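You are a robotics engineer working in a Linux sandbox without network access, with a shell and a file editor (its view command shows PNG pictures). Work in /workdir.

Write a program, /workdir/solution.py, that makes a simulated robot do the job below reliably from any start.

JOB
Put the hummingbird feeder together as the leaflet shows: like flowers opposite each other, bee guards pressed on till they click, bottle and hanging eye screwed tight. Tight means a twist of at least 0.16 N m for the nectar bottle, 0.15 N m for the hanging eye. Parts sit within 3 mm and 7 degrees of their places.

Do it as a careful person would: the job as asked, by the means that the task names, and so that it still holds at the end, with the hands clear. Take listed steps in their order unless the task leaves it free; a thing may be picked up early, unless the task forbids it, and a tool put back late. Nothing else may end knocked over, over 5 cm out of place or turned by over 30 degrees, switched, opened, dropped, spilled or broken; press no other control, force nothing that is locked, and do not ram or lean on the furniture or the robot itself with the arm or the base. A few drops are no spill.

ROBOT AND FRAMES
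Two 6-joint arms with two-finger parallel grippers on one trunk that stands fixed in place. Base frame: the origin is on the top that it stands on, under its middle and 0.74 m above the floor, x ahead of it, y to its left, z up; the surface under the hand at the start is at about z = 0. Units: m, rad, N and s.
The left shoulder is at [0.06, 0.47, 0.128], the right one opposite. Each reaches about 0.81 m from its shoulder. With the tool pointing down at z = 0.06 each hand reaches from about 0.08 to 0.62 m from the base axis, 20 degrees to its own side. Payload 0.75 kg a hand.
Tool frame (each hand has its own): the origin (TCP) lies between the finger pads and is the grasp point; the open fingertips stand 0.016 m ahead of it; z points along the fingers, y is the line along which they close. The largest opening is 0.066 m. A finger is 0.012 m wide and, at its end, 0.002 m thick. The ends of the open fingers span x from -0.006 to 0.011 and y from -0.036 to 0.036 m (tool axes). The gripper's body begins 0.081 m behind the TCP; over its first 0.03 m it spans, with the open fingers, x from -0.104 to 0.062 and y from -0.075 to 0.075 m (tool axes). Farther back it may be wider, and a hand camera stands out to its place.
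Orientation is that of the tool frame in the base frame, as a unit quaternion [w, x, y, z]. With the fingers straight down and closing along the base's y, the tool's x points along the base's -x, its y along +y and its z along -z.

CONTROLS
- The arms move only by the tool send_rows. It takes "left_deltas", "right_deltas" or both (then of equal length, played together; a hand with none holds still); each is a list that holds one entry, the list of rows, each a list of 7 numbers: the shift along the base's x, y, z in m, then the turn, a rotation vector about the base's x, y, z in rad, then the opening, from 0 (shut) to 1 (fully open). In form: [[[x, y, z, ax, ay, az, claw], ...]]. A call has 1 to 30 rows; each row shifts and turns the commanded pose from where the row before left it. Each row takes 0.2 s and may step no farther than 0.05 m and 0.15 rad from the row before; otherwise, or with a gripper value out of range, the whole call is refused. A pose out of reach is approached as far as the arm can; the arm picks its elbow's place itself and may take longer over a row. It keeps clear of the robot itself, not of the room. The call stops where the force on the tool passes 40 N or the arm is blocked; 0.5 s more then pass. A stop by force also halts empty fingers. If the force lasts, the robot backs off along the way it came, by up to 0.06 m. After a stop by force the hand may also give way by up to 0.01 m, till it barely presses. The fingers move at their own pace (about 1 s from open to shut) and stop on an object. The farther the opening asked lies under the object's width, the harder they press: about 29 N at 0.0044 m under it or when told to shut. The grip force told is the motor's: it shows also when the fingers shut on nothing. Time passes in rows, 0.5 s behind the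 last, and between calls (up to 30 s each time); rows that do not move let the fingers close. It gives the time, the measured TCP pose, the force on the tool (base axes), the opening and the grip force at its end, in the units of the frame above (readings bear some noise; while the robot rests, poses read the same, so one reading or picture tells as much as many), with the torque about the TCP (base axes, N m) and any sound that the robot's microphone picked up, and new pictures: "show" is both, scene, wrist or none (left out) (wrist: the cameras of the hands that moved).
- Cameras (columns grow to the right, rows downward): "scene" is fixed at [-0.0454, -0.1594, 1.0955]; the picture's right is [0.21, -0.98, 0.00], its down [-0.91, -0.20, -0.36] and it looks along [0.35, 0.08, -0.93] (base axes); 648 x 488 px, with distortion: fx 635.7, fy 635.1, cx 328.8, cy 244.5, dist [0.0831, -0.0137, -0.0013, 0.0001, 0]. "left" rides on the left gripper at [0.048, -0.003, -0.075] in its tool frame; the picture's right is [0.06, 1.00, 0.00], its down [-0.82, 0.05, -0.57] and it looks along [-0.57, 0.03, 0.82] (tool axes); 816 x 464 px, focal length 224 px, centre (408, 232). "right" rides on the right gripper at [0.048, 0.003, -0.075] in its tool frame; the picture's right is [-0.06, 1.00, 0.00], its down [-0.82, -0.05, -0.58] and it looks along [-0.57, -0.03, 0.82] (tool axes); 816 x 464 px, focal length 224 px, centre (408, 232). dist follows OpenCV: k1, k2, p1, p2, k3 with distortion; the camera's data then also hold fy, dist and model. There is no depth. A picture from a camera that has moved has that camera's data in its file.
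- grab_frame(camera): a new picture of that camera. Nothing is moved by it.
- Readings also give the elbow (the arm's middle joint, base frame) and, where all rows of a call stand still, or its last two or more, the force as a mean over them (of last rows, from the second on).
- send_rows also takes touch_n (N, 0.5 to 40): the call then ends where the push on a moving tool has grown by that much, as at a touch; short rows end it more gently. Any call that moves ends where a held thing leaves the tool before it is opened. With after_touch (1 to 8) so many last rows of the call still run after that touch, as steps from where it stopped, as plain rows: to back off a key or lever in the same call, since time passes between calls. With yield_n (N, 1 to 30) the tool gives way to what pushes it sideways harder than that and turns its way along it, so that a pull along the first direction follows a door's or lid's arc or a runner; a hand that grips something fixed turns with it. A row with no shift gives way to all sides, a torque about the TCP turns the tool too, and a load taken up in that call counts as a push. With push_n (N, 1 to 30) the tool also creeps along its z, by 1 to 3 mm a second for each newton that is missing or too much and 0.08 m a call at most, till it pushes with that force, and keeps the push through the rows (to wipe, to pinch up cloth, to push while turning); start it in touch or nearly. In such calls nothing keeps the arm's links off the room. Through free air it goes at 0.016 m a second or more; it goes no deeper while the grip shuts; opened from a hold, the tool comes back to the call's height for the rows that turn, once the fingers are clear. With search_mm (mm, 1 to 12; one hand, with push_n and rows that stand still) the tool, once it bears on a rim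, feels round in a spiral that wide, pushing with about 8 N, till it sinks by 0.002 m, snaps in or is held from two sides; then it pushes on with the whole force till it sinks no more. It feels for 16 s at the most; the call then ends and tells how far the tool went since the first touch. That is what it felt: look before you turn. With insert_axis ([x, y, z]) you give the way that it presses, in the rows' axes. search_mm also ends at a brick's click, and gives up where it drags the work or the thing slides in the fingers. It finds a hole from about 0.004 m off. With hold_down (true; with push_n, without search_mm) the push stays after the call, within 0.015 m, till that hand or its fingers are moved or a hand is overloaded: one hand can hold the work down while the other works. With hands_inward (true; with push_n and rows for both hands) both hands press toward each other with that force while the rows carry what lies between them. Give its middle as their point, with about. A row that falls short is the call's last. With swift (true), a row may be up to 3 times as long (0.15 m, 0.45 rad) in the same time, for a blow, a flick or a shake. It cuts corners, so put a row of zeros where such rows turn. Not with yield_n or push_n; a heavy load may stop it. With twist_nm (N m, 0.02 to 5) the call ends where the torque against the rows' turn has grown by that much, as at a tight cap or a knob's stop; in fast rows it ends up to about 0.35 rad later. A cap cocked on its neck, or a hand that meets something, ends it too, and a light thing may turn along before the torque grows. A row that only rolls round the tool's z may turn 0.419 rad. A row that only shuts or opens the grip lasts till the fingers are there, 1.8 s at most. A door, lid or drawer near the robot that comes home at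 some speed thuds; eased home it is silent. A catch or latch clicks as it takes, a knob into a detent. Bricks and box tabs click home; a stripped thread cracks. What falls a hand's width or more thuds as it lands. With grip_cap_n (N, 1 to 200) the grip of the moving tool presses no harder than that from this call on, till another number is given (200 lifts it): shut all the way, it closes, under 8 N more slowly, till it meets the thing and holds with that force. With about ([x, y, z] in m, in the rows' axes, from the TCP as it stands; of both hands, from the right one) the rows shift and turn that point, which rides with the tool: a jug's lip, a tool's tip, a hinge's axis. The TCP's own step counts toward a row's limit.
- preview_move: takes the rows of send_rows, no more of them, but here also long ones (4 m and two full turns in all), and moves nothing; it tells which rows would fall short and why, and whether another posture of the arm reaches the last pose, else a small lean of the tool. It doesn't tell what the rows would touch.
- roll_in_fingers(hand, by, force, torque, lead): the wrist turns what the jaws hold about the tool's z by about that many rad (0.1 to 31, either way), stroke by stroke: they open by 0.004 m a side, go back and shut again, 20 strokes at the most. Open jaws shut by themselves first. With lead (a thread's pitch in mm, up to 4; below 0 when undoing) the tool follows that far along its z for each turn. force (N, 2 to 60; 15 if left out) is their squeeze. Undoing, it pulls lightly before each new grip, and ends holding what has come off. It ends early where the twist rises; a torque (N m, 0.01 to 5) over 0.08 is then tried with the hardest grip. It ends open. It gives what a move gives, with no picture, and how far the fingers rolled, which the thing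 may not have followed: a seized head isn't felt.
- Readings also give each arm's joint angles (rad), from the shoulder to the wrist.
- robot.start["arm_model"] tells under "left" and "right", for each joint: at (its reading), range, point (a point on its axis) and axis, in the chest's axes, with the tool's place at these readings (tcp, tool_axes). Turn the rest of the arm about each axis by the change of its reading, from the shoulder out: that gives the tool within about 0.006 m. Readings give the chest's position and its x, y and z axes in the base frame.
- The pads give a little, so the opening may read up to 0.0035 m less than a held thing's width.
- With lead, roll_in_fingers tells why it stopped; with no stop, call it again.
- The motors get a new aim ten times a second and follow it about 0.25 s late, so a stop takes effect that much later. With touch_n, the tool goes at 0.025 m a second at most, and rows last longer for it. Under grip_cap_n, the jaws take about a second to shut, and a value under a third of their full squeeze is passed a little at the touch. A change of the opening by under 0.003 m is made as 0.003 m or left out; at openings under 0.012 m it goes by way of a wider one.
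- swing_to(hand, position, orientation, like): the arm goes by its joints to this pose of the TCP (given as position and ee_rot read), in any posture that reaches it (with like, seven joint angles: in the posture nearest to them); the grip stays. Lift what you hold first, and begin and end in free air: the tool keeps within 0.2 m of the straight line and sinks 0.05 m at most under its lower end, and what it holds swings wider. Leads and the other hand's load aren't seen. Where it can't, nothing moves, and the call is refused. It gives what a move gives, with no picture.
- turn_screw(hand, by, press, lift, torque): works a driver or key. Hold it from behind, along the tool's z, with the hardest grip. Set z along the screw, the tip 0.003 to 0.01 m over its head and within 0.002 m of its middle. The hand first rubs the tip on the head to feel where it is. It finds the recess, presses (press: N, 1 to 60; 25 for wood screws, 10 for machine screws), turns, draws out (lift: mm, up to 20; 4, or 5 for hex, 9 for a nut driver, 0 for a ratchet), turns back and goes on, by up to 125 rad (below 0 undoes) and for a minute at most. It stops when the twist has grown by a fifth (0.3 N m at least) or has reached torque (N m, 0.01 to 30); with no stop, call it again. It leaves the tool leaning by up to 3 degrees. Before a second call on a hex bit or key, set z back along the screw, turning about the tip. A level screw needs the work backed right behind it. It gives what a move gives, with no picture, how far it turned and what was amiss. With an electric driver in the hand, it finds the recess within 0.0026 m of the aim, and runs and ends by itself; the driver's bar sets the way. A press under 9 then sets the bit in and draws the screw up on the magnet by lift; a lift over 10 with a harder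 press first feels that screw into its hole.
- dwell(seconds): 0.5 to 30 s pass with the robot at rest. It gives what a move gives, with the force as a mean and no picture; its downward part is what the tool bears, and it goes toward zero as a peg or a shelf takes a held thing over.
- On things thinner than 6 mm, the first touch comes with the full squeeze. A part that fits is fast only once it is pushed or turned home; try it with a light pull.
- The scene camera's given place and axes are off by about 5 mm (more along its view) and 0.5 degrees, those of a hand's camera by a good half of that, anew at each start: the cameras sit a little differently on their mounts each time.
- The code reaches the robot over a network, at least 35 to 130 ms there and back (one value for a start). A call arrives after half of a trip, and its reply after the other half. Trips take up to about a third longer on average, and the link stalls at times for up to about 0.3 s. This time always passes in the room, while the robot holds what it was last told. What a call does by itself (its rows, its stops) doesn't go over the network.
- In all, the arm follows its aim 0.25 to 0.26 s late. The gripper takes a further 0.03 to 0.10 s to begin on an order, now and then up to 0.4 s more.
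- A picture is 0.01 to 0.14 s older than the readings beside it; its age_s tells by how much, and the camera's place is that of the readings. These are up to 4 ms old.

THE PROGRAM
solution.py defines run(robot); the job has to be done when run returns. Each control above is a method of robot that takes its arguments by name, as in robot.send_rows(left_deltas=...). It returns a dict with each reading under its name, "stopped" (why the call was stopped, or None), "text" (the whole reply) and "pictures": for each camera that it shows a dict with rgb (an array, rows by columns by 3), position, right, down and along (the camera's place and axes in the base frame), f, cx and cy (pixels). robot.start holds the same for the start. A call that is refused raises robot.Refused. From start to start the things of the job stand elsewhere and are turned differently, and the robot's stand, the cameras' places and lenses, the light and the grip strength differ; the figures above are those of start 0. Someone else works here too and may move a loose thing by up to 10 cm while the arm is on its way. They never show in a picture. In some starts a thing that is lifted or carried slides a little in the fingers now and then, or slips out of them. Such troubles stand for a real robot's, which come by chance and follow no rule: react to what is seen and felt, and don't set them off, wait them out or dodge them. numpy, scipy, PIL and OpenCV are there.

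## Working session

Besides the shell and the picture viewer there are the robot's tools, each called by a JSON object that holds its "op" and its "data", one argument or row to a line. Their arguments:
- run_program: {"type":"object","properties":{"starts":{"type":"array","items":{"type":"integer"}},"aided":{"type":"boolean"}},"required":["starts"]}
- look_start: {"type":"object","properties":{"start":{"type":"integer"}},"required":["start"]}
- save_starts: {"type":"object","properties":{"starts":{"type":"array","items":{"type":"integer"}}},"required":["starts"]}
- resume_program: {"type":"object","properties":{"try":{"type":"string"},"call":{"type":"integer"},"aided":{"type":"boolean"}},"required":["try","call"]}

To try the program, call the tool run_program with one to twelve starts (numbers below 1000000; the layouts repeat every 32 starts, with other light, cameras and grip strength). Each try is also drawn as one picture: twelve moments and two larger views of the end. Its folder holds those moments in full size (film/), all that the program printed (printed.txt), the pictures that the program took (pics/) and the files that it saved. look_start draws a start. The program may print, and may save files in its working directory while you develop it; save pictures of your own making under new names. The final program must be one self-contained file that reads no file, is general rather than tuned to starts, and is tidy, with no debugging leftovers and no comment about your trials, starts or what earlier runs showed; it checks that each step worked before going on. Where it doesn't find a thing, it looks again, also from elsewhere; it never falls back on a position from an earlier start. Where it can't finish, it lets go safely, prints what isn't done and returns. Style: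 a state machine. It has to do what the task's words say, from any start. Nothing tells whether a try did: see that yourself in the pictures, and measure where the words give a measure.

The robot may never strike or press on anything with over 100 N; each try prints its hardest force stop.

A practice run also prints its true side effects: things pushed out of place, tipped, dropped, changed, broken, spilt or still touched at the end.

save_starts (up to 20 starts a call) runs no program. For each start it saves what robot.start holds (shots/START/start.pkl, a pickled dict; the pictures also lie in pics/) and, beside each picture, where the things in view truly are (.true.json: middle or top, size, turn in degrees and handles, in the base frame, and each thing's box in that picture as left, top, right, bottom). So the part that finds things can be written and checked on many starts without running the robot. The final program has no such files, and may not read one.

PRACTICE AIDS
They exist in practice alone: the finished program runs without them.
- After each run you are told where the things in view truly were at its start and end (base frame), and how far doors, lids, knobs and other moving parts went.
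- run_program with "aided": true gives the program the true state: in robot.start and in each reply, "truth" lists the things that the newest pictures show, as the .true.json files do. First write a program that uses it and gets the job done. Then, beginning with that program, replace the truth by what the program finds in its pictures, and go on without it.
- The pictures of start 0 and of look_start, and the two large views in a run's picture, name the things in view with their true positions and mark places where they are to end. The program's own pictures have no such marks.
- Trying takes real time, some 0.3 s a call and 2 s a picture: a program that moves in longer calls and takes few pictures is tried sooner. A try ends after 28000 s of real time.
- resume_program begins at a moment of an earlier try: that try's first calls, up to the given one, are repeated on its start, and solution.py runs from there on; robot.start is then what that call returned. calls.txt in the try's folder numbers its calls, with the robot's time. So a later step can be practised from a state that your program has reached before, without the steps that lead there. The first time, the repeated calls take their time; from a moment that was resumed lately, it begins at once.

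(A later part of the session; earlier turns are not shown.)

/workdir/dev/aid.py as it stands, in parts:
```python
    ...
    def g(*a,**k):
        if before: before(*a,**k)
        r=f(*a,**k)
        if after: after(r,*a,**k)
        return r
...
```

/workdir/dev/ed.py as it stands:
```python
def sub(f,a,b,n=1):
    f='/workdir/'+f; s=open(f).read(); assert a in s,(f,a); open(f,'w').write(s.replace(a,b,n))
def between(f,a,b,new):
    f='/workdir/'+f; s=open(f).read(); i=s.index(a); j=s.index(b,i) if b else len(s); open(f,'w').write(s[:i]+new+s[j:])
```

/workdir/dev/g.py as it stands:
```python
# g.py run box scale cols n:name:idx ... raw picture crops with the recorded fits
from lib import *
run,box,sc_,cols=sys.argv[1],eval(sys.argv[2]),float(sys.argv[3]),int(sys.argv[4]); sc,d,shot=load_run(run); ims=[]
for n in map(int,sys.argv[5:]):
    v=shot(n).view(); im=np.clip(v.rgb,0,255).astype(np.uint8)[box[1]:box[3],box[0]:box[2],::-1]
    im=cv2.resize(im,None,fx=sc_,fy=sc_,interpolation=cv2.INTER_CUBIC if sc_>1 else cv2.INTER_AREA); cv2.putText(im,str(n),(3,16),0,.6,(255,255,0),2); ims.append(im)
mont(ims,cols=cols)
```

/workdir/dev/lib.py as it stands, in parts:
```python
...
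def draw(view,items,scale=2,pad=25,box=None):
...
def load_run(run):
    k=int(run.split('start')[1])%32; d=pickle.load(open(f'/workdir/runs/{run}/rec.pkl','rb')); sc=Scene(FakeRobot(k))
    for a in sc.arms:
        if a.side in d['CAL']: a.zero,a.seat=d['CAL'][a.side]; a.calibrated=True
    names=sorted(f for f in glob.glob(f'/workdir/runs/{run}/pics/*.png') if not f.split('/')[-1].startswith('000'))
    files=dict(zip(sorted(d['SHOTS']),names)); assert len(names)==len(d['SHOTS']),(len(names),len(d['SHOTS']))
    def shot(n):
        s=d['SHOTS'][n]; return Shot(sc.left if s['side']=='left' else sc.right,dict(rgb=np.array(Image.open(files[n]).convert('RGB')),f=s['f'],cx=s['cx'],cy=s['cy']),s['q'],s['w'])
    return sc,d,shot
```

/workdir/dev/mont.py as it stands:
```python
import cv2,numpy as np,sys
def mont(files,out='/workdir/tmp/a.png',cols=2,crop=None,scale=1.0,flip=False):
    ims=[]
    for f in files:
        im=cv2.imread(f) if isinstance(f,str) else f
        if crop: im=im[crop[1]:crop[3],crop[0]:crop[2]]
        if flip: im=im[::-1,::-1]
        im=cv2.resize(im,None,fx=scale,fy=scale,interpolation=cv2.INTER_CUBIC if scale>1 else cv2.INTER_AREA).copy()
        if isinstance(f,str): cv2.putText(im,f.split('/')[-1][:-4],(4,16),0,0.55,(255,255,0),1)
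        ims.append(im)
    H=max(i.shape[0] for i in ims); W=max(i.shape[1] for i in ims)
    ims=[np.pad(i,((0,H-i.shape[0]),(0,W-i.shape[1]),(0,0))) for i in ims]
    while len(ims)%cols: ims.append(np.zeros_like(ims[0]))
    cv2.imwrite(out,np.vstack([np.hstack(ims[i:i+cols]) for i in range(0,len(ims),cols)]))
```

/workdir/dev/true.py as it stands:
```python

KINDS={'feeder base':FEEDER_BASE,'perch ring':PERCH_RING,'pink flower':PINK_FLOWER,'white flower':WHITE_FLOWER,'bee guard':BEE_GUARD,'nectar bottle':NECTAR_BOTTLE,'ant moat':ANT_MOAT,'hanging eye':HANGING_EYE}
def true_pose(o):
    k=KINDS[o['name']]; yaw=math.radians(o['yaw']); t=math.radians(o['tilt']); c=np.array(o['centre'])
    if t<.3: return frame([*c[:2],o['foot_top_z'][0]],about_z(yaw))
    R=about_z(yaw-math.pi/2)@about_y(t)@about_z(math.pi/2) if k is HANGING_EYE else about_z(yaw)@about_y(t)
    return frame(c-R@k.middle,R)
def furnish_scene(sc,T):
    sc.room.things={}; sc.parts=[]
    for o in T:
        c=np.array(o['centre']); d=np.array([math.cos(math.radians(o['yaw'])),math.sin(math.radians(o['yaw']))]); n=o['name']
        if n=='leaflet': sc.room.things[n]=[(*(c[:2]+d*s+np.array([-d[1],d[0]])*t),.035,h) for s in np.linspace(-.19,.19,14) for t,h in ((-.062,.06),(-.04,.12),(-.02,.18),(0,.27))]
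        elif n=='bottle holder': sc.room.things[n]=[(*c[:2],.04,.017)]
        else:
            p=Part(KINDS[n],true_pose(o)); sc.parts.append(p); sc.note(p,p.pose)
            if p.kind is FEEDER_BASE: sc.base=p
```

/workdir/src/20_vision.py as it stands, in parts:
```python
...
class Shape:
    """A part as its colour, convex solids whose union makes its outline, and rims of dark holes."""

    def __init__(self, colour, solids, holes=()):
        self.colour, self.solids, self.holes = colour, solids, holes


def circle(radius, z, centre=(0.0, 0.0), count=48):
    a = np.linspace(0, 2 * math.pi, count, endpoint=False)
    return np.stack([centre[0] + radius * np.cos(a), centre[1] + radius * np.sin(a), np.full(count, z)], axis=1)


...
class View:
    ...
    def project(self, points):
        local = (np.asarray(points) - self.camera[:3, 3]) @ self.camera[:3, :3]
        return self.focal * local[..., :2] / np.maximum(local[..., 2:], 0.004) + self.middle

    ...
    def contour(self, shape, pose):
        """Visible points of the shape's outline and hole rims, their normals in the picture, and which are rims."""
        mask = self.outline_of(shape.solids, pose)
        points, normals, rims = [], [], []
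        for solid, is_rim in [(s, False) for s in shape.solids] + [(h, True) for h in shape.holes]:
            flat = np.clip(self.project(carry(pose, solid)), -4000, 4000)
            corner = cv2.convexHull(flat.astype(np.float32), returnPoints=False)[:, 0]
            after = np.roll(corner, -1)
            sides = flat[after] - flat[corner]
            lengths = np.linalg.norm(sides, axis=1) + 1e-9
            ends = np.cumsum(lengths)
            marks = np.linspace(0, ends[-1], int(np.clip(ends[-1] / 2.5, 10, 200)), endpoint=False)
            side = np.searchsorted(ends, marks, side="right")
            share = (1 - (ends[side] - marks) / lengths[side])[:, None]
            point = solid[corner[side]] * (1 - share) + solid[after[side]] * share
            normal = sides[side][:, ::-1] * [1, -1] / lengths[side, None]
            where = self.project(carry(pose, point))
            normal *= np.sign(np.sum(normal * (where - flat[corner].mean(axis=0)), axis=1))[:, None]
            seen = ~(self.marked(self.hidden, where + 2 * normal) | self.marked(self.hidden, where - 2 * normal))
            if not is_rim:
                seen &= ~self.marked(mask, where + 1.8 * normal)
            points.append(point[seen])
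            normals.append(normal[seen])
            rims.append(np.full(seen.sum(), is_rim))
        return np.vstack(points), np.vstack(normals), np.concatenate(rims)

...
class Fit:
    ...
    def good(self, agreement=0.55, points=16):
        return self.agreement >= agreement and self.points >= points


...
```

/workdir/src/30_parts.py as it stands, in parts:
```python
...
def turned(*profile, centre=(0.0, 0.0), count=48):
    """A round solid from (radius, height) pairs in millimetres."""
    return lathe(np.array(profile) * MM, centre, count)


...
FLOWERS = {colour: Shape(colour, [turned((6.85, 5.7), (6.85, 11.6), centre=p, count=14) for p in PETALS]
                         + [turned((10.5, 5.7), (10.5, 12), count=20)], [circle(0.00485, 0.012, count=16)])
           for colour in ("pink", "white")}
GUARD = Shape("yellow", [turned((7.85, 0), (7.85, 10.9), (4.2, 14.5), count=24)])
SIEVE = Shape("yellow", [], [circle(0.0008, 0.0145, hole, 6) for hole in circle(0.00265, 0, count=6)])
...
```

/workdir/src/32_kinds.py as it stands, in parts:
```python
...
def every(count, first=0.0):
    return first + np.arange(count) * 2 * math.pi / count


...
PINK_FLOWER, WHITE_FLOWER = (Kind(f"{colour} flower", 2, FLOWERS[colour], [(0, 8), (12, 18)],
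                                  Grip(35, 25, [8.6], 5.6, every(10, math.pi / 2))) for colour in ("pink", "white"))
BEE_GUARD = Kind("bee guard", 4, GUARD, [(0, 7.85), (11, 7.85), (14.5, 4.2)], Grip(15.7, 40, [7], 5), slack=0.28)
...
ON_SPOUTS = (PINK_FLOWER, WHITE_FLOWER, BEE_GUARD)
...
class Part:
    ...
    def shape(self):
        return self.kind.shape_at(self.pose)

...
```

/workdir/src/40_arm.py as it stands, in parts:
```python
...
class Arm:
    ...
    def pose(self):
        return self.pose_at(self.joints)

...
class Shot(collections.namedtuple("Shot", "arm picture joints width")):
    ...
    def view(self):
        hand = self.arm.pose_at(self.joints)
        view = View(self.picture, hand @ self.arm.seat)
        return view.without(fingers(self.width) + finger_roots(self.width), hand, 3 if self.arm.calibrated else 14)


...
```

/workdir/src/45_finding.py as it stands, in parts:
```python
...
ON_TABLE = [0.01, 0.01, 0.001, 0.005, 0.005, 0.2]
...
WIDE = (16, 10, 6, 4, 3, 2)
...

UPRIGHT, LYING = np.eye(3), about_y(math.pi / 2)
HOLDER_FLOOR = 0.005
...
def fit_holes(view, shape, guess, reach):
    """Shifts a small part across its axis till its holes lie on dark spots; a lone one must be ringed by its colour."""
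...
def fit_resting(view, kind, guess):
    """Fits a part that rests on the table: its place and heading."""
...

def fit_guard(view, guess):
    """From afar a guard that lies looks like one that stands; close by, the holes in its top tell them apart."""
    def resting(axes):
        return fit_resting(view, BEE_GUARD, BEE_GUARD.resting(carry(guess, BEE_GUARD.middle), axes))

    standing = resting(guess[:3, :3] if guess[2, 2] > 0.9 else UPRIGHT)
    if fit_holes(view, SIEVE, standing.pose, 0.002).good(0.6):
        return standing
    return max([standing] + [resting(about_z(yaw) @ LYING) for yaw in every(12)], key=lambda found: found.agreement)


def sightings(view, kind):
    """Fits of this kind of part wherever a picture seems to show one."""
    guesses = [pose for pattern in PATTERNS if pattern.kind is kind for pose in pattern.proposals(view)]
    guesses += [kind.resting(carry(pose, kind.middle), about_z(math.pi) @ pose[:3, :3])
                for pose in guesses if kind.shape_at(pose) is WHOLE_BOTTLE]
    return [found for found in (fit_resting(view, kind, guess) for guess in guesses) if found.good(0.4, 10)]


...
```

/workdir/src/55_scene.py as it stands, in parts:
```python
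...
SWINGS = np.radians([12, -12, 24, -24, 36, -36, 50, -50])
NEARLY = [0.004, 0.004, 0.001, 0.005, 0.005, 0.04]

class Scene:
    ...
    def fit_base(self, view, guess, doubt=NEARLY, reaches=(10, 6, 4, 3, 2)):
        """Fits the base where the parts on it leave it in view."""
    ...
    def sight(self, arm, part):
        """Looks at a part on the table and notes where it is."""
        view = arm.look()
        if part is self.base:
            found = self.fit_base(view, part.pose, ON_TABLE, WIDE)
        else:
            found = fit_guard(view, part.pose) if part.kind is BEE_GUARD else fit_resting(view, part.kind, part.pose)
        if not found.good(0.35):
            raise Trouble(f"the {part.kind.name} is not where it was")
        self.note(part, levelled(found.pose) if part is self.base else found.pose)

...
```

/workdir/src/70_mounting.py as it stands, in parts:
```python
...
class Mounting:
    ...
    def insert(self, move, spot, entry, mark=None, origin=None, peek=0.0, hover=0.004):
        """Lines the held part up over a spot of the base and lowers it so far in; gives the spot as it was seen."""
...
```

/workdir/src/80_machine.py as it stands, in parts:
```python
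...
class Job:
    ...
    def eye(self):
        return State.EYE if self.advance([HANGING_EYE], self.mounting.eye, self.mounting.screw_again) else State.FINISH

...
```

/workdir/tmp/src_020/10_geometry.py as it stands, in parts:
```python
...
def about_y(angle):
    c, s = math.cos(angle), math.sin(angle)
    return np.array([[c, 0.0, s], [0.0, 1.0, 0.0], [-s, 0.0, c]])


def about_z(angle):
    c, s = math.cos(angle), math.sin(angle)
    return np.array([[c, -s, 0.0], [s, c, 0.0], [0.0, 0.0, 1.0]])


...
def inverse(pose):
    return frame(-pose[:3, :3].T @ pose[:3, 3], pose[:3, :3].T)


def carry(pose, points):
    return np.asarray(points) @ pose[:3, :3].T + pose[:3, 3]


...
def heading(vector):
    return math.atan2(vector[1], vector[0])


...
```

```bash
cd /workdir; sed -n '/#279 TAKE/,/#336 TROUBLE/p' runs/023_start42/log.txt | cut -c1-170 | head -50; sed -n '/#333 TAKE/,/#388 TROUBLE/p' runs/023_start37/log.txt | cut -c1-150 | head -32; cat dev/m.py; grep -n "" runs/023_start49/log.txt | head -8 | cut -c1-200
```

```text
#279 TAKE pink flower right score 4.8 [ 339.4 -251. ] -> [ 431.  -366.7   55. ] tilts 0 0
#281      fit pink 0.90/92 [-1.9  0.9  0.8] [ 0.  0. -0.]
#281   seen [ 337.5 -250.1] T(333 -251 z0 yaw132 tilt0)
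#283      fit pink 0.91/125 [ 1.2 -0.4  2. ] [ 0.  0. -0.]
#283   seen [ 338.7 -250.5] T(333 -251 z0 yaw132 tilt0)
#284     settled 1 [-0.2  0.8 -0.4]
#288      fit pink 0.92/108 [-0.9  0.2  1. ] [ 0.7  1.3 -0.4]
#288   held [-0.6  0.3 -2.2] w 0.0343 22.5 T(332 -252 z23 yaw132 tilt0)
#290      fit pink 0.92/108 [-0.2 -0.3  1. ] [-0.7  0.5 -0. ]
#290      fit base 0.83/180 [0.4 0.9 3.3] [0.2 0.  0.1]
#292     settled 2 [-0.2  0.4 -0.7]
#293      fit pink 0.94/108 [-0.1 -0.3  1. ] [-0.2  0.1 -0.3]
#293      fit base 0.87/173 [0.  0.3 2.9] [0.2 0.  0.1]
#294     down 1 [  0.5   0.2 -11. ] short -0.4 6.8
#295      fit pink 0.94/107 [-0.2 -0.3  1.2] [-0.6  0.5 -0.2]
#295     slipped False [0. 0. 0.] 0
#295   in [ 0.4  0.2 -7.4] [2.1 0.5 6.8]
#296     down 1 [ -0.6   0.4 -11.7] short 0.9 6.1
#296   let go [ 431.2 -364.8   39. ] [2.9 1.7 6.1]
#299      fit pink 0.71/124 [-0.9 -0.1  4. ] [ 0.5 -1.5 -0.2]
#301      fit pink 0.74/116 [-0.8 -0.   4.4] [ 0.3 -1.   0. ]
#301 TROUBLE the pink flower does not sit on its place
#330 survey bas(397 -406) bot(183 11 lying) ant(540 -316) pin(204 -145) whi(130 -113) bee(248 47) bee(399 -223) bee(269 -241) bee(475 -31) han(468 336 lying)
#332      fit base 0.86/187 [0.4 1.3 2.8] [ 0.1 -0.   0. ]
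#333      fit pink 0.82/105 [-1.   0.2  5.1] [-0.1 -1.4  0.8]
#335      fit base 0.95/204 [ 0.2 -0.3  2.4] [-0.  -0.   0.3]
#336      fit pink 0.85/92 [-0.9 -0.   5.1] [ 0.1 -1.3  0.2]
#336 TROUBLE the pink flower still does not sit on its place
#333 TAKE bee guard right score 4.8 [ 319.1 -241.1] -> [ 519.4 -378.8   55. ] tilts 0 0
#335      fit yellow 1.00/35 [ 0.7  2.4 -0.1] [ 0.  -0.   1.1]
#335      fit sieve 0.36/36 [-2.  -0.1  0. ]
#335      fit yellow 0.78/37 [ 0.7  2.2 -0. ] [-0. -0.  1.]
#335      fit yellow 0.78/37 [ 1.4  1.4 -0. ] [-0.   0.   8.5]
#335      fit yellow 0.78/37 [ 0.4  2.6 -0. ] [ 0. -0. -3.]
#335      fit yellow 0.76/37 [0.1 2.4 0. ] [-0.  -0.  -3.8]
#335      fit yellow 0.76/37 [-0.1  2.3 -0. ] [-0.  -0.  -1.9]
#335      fit yellow 0.68/37 [-0.3  2.4 -0.1] [-0.  -0.  -3.5]
#335      fit yellow 0.68/37 [-0.4  2.4 -0.1] [ 0.  -0.  -0.9]
#335      fit yellow 0.65/37 [-0.2  1.7 -0. ] [ 0.  -0.   0.4]
#335      fit yellow 0.70/37 [-0.2  2.4 -0. ] [ 0.  -0.   2.6]
#335      fit yellow 0.84/37 [-0.1  2.2  0. ] [-0.   0.   4.9]
#335      fit yellow 0.86/37 [ 0.4  1.9 -0. ] [-0.  -0.   2.7]
#335      fit yellow 0.81/37 [ 0.9  2.7 -0.1] [-0.  -0.  -2.2]
#335   seen [ 319.8 -238.7] None
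#337      fit yellow 0.98/46 [ 0.2 -0.   0.3] [0.  0.  0.6]
#337      fit sieve 0.36/36 [0.4 0.6 0. ]
#337      fit yellow 0.73/49 [ 0.5 -1.1  0.1] [-0.   0.   7.7]
#337      fit yellow 0.71/48 [ 0.8 -0.4 -0. ] [-0.   0.   2.1]
#337      fit yellow 0.73/48 [ 0.4  0.1 -0. ] [-0.   0.  -3.6]
#337      fit yellow 0.66/47 [-0.1  0.1  0. ] [ 0.  -0.  -6.1]
#337      fit yellow 0.52/48 [-0.5  0.6  0.1] [-0.  -0.   5.8]
#337      fit yellow 0.67/49 [-0.8  1.6  0. ] [0.  0.  7.8]
#337      fit yellow 0.73/49 [-1.3 -0.3 -0.2] [-0.  -0.  -2.6]
#337      fit yellow 0.63/49 [-0.7 -1.4 -0. ] [ 0.  -0.  -6.3]
#337      fit yellow 0.54/48 [-1.   0.   0.1] [ 0. -0.  4.]
#337      fit yellow 0.65/48 [-0.1 -0.2  0.1] [-0.   0.   4.2]
#337      fit yellow 0.71/48 [ 1.1  0.  -0.1] [-0. -0. -3.]
#337      fit yellow 0.69/48 [ 0.4 -0.1  0.1] [0.  0.  1.8]
#337   seen [ 320.1 -238.7] None
#338     settled 1 [-1.   0.7  0. ]
import sys,cv2,numpy as np,glob
# m.py dir cols x0,y0,x1,y1 scale names...
d,cols,box,sc=sys.argv[1],int(sys.argv[2]),eval(sys.argv[3]),float(sys.argv[4]); ims=[]
for n in sys.argv[5:]:
    for f in sorted(glob.glob(f'{d}/{n}')):
        im=cv2.imread(f); im=im[box[1]:box[3],box[0]:box[2]] if box else im
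        im=cv2.resize(im,None,fx=sc,fy=sc,interpolation=cv2.INTER_CUBIC if sc>1 else cv2.INTER_AREA); cv2.putText(im,f.split('/')[-1][:-4],(3,14),0,.5,(255,255,255),1); ims.append(im)
h,w=max(i.shape[0] for i in ims),max(i.shape[1] for i in ims); ims=[np.pad(i,((0,h-i.shape[0]),(0,w-i.shape[1]),(0,0))) for i in ims]
while len(ims)%cols: ims.append(np.zeros_like(ims[0]))
cv2.imwrite('/workdir/tmp/a.png',np.vstack([np.hstack(ims[i:i+cols]) for i in range(0,len(ims),cols)]))
1:#45 calibrated left 8 misfit 3.11 [ -0.    1.6  -4.   28.9 -31.3  40.8  -1.5  -0.    2.2   4.7   5.   -0.9]
2:#45 TROUBLE the left arm's pictures of the base do not agree
3:#45 Traceback (most recent call last):
4:  File "solution.py", line 2081, in run
5:    try: (EXPERIMENT if 'EXPERIMENT' in globals() else _run)(robot)
6:         ~~~~~~~~~~~~~~~~~~~~~~~~~~~~~~~~~~~~~~~~~~~~~~~~~~~^^^^^^^
7:  File "solution.py", line 2087, in EXPERIMENT
8:    job.calibrate(); job.survey(); _row=Arm.row
```

```bash
cd /workdir; grep " seen " runs/023_start32/log.txt | sed -n '/^#39[0-9]/,/^#6[0-9][0-9]/p' | cut -c1-100 | head -24; cd dev; python3 g.py 023_start32 348,120,468,260 2.4 6 203 392 394 396 406 409 411 443 445 447 449 2>&1 | tail -2; cp ../tmp/a.png ../tmp/b.png; python3 g.py 023_start37 348,120,468,260 2.4 6 335 337 342 344 2>&1 | tail -2; python3 -c "
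import cv2,numpy as np
a,b=cv2.imread('../tmp/b.png'),cv2.imread('../tmp/a.png'); w=max(a.shape[1],b.shape[1]); cv2.imwrite('../tmp/a.png',np.vstack([np.pad(i,((0,0),(0,w-i.shape[1]),(0,0))) for i in (a,b)]))"
```

```text
#392   seen [ 405.4 -517. ] None
#394   seen [ 403.9 -519.8] None
#396   seen [ 403.7 -519.8] None
#407   seen [ 320.7 -421.8] None
#409   seen [ 321.8 -422. ] None
#411   seen [ 322.4 -422.1] None
#443   seen [ 382.2 -223.5] None
#445   seen [ 383.3 -223.2] None
#447   seen [ 382.1 -223.9] None
#449   seen [ 387.5 -223.3] None
#451   seen [ 467.3 -344.5] None
#453   seen [ 467.5 -344.6] None
#467   seen [ 486.2 -389.6] None
#499   seen [ 381.5 -223.4] None
#501   seen [ 381.1 -223.9] None
#503   seen [ 380.3 -224.2] None
#518   seen [ 353.5 -299.8] None
#520   seen [ 353.6 -301.3] None
#522   seen [ 356.2 -301.1] None
#524   seen [ 357. -301.] None
#624   seen [ 357.9 -300. ] None
      ~~~~~~~~~~^^^
KeyError: 406
```

View /workdir/tmp/a.png

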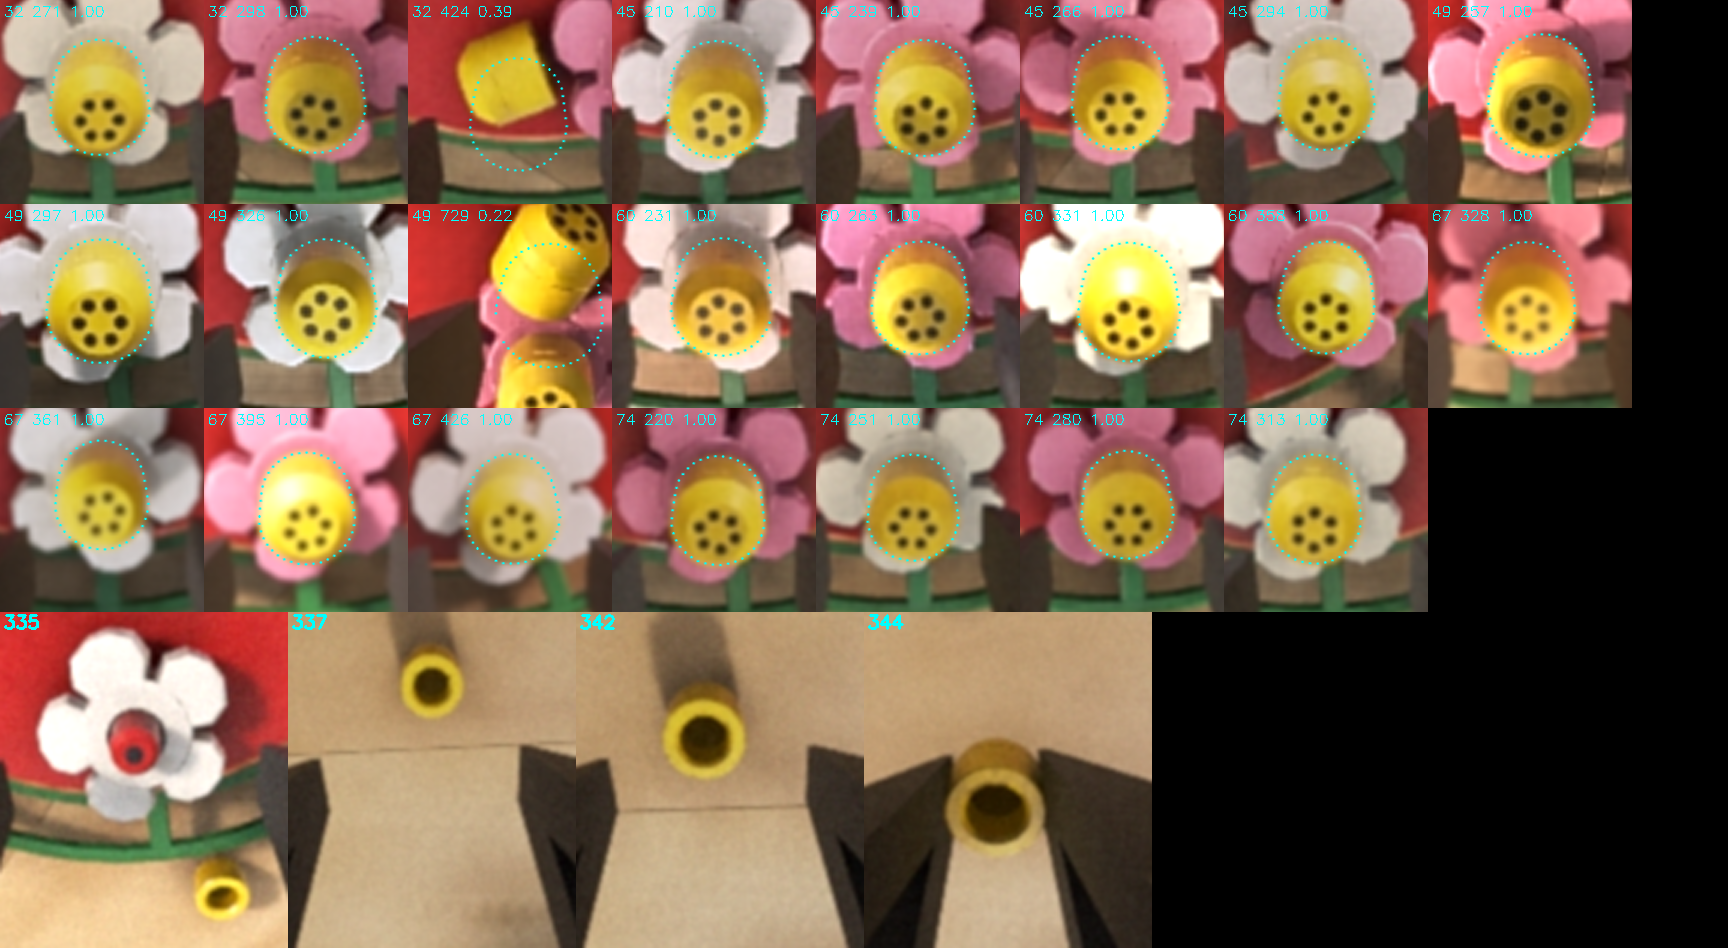

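```bash
cd /workdir; ls runs/023_start37/pics | grep png | sed -n '1,6p'; ls runs/023_start37/pics | grep png | tail -4;  ls runs/023_start37/pics | grep png | grep -c . ; ls runs/023_start37/pics | grep -v "^[0-9][0-9][0-9]_" | head -4
```

```text
000_left.png
000_right.png
000_scene.png
006_left.png
008_left.png
010_left.png
981_right.png
986_right.png
989_right.png
996_right.png
294
1000_right.json
1000_right.png
```

```bash
cd /workdir/dev; sed -i "s|names=sorted(f for f in glob.glob(f'/workdir/runs/{run}/pics/\*.png') if not f.split('/')\[-1\].startswith('000'))|names=sorted((f for f in glob.glob(f'/workdir/runs/{run}/pics/*.png') if not f.split('/')[-1].startswith('000')),key=lambda f:int(f.split('/')[-1].split('_')[0]))|" lib.py; grep -c "key=lambda f:int" lib.py;  python3 g.py 023_start32 348,130,468,270 2.4 6 203 392 394 396 407 409 411 443 445 447 449 499 501 503 518 520 522 524 2>&1 | tail -2
```

```text
1
```

View /workdir/tmp/a.png

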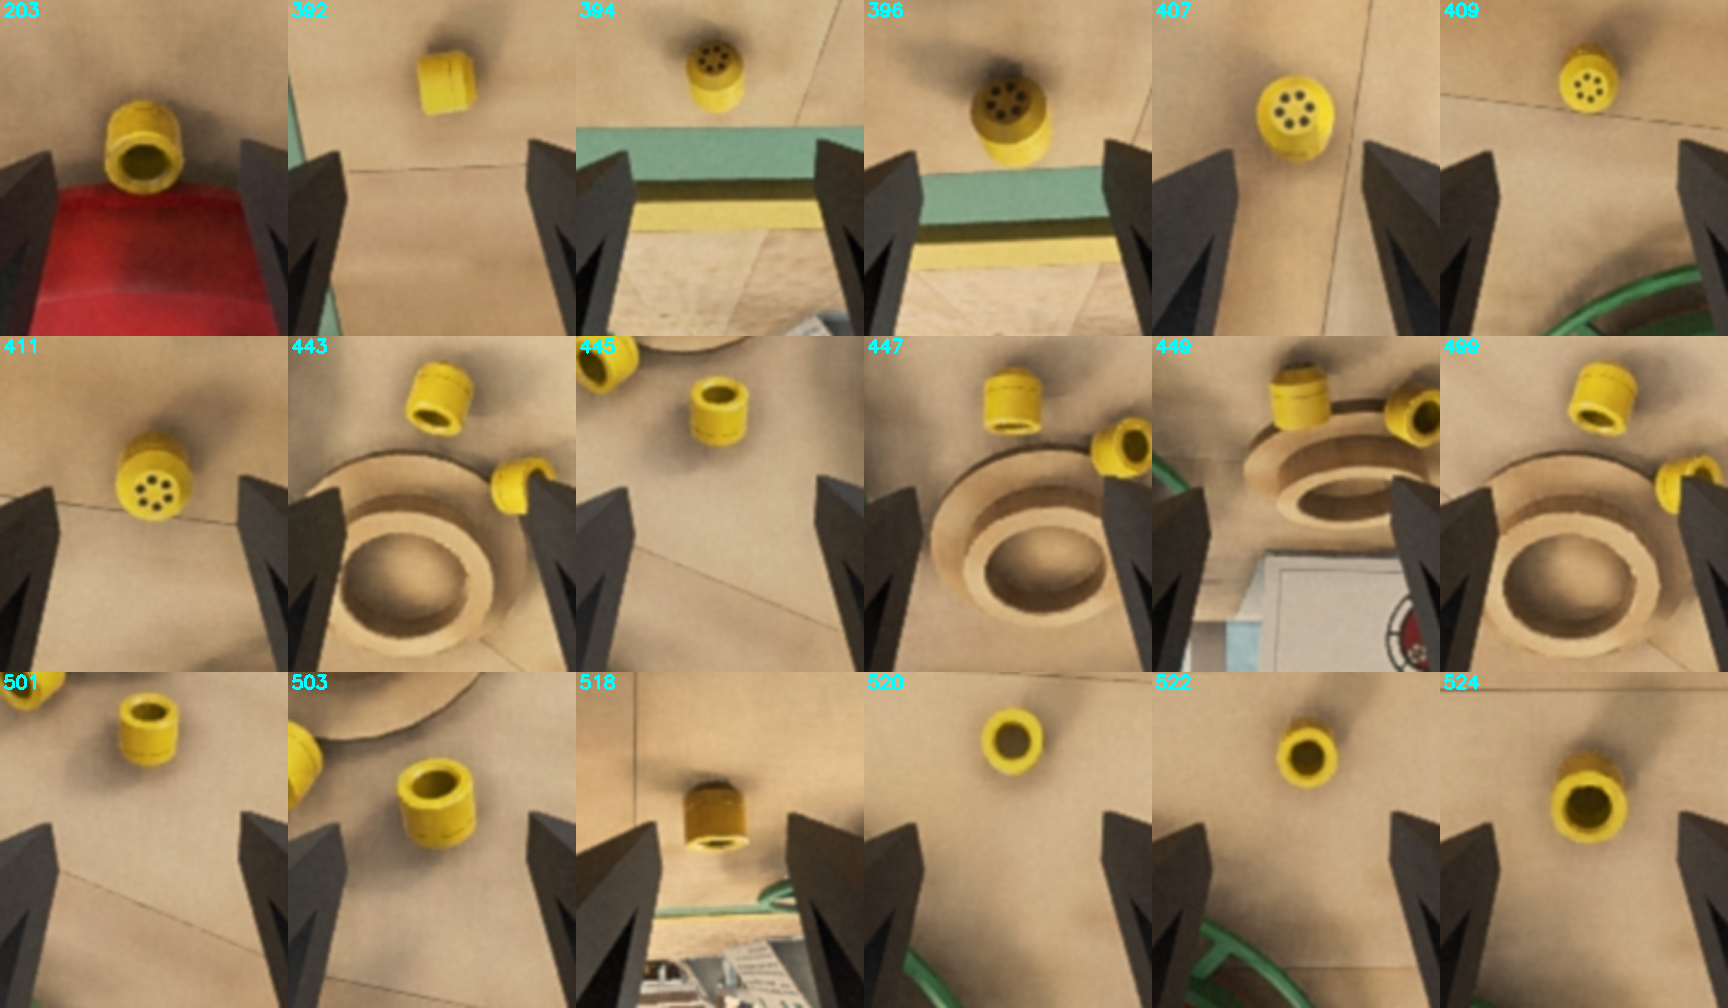

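```bash
cd /workdir; cat > tmp/p.py <<'EOF'
import sys; sys.path.insert(0,'/workdir/dev')
from ed import *
sub('src/20_vision.py','''    """A part as its colour, convex solids whose union makes its outline, and rims of dark holes."""''',
'''    """A part as its colour, convex solids whose union makes its outline, and rims of dark holes (at z = 0, underneath)."""''')
sub('src/20_vision.py','''        points, normals, rims = [], [], []
        for solid, is_rim in [(s, False) for s in shape.solids] + [(h, True) for h in shape.holes]:
''','''        height = carry(inverse(pose), self.camera[:3, 3])[2]
        facing = [hole for hole in shape.holes if (height - hole[0, 2] if hole[0, 2] else -height) > 0.02]
        points, normals, rims = [], [], []
        for solid, is_rim in [(s, False) for s in shape.solids] + [(hole, True) for hole in facing]:
''')
sub('src/30_parts.py','''[turned((10.5, 5.7), (10.5, 12), count=20)], [circle(0.00485, 0.012, count=16)])''','''[turned((10.5, 5.7), (10.5, 12), count=20)], [circle(0.00485, z, count=16) for z in (0.012, 0.0)])''')
sub('src/30_parts.py','''(4.2, 14.5), count=24)])''','''(4.2, 14.5), count=24)], [circle(0.0049, 0.0, count=16)])''')
between('src/45_finding.py','def fit_guard(','def sightings(','''def fit_close(view, kind, guess):
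    """Fits a part from close by, where it also shows whether a flower or a guard has fallen over."""
    def resting(axes):
        return fit_resting(view, kind, kind.resting(carry(guess, kind.middle), axes))

    def sieve_shows(found):
        return kind is BEE_GUARD and fit_holes(view, SIEVE, found.pose, 0.0015).good(0.6)

    first = fit_resting(view, kind, guess)
    if kind not in ON_SPOUTS or first.pose[2, 2] > 0.9 and sieve_shows(first):
        return first
    ways = [about_z(heading(first.pose[:3, 0])) @ way for way in (UPRIGHT, UPSIDE_DOWN)]
    ways += [about_z(yaw) @ LYING for yaw in every(12) if kind is BEE_GUARD]
    return max([first, *map(resting, ways)], key=lambda found: found.merit * (1 + 0.08 * (found is first) + sieve_shows(found)))


''')
sub('src/45_finding.py','UPRIGHT, LYING = np.eye(3), about_y(math.pi / 2)','UPRIGHT, LYING, UPSIDE_DOWN = np.eye(3), about_y(math.pi / 2), np.diag([1.0, -1.0, -1.0])')
sub('src/55_scene.py','''        if part is self.base:
            found = self.fit_base(view, part.pose, ON_TABLE, WIDE)
        else:
            found = fit_guard(view, part.pose) if part.kind is BEE_GUARD else fit_resting(view, part.kind, part.pose)
''','''        found = self.fit_base(view, part.pose, ON_TABLE, WIDE) if part is self.base else fit_close(view, part.kind, part.pose)
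''')
sub('src/55_scene.py','NEARLY = [0.004, 0.004, 0.001,','NEARLY = [0.004, 0.004, 0.003,')
EOF
python3 tmp/p.py; cd dev; export OMP_NUM_THREADS=1; cat > gh5.py <<'EOF'
from lib import *
for run,ns in (('023_start32',[203,392,394,396,407,409,411,443,445,447,449,499,501,503,518,520,522,524]),('023_start37',[335,337])):
    sc,d,shot=load_run(run); out=[]
    for n in ns:
        f=[f for f in d['FITS'] if f[0]==n and f[1]=='yellow'][0]; v=shot(n).view(); g=fit_close(v,BEE_GUARD,BEE_GUARD.resting(carry(f[2],BEE_GUARD.middle),UPRIGHT))
        out.append('%d: %.2f/%d %s'%(n,g.agreement,g.points,'up' if g.pose[2,2]>.9 else 'down' if g.pose[2,2]<-.9 else 'lying %d'%math.degrees(heading(g.pose[:3,2]))))
    print(run,' | '.join(out))
R=[]
for r in sorted(glob.glob('/workdir/runs/02[023]_*')):
    run=r.split('/')[-1]; sc,d,shot=load_run(run)
    for f in d['FITS']:
        n=f[0]
        if f[1] not in('pink','white') or f[2][2,3]>.002 or d['SHOTS'][n]['w']<.04: continue
        k=PINK_FLOWER if f[1]=='pink' else WHITE_FLOWER; v=shot(n).view(); a=fit_resting(v,k,f[2])
        b=fit_resting(v,k,k.resting(carry(f[2],k.middle),about_z(heading(a.pose[:3,0]))@UPSIDE_DOWN)); R.append((round(b.merit/(a.merit+1e-9),2),round(a.agreement,2),run[:3]+run[9:],n,f[1]))
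R.sort(reverse=True); print(len(R),R[:14],np.median([r[0] for r in R]))
EOF
python3 gh5.py
```

```text
023_start32 203: 1.00/68 down | 392: 1.00/34 lying 94 | 394: 1.00/34 lying 88 | 396: 0.95/44 lying 92 | 407: 1.00/42 up | 409: 1.00/33 up | 411: 1.00/43 up | 443: 0.94/36 lying -155 | 445: 0.79/34 lying 23 | 447: 0.85/34 up | 449: 0.88/34 lying 92 | 499: 0.97/36 lying -155 | 501: 0.80/35 lying -167 | 503: 0.74/43 lying -155 | 518: 0.78/37 up | 520: 1.00/53 down | 522: 0.96/53 down | 524: 0.96/68 down
023_start37 335: 0.96/55 down | 337: 0.96/73 down
140 [(1.46, 0.61, '02332', 371, 'pink'), (1.38, 0.67, '02332', 369, 'pink'), (1.3, 0.12, '02232', 136, 'white'), (1.1, 0.88, '02337', 249, 'pink'), (0.99, 0.96, '02337', 247, 'pink'), (0.87, 0.85, '0207', 167, 'white'), (0.85, 0.92, '02232', 230, 'pink'), (0.83, 0.95, '0207', 148, 'pink'), (0.82, 0.96, '02245', 128, 'pink'), (0.82, 0.94, '02232', 168, 'white'), (0.81, 0.99, '0207', 146, 'pink'), (0.81, 0.96, '0207', 126, 'white'), (0.8, 0.99, '0207', 124, 'white'), (0.8, 0.96, '0207', 102, 'pink')] 0.6
```

```bash
cd /workdir/dev; export OMP_NUM_THREADS=1; cat > gh6.py <<'EOF'
from lib import *
ims=[]
for run,ns in (('023_start32',[443,445,447,449,499,501,503,518,369,371]),('023_start37',[247,249])):
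    sc,d,shot=load_run(run)
    for n in ns:
        f=[f for f in d['FITS'] if f[0]==n][0]; v=shot(n).view(); k=BEE_GUARD if f[1]=='yellow' else PINK_FLOWER
        g=fit_close(v,k,k.resting(carry(f[2],k.middle),UPRIGHT) if k is BEE_GUARD else f[2]); c=v.project(carry(g.pose,k.middle)).round(); w=24 if k is BEE_GUARD else 44
        im=draw(v,[(k.shape,g.pose)],round(130/w),box=(c[0]-w,c[1]-w,c[0]+w,c[1]+w)); cv2.putText(im,'%d %.2f/%d z%.1f cam%.0f'%(n,g.agreement,g.points,g.pose[2,2],1000*carry(inverse(g.pose),v.camera[:3,3])[2]),(3,16),0,.5,(255,255,0),1); ims.append(im)
mont(ims,cols=6)
EOF
python3 gh6.py; grep " ON pink" ../runs/023_start3[27]/log.txt | cut -c1-120
```

```text
../runs/023_start32/log.txt:#343   ON pink flower None None
../runs/023_start32/log.txt:#390   ON pink flower None None
../runs/023_start37/log.txt:#266   ON pink flower None None
../runs/023_start37/log.txt:#288   ON pink flower None None
```

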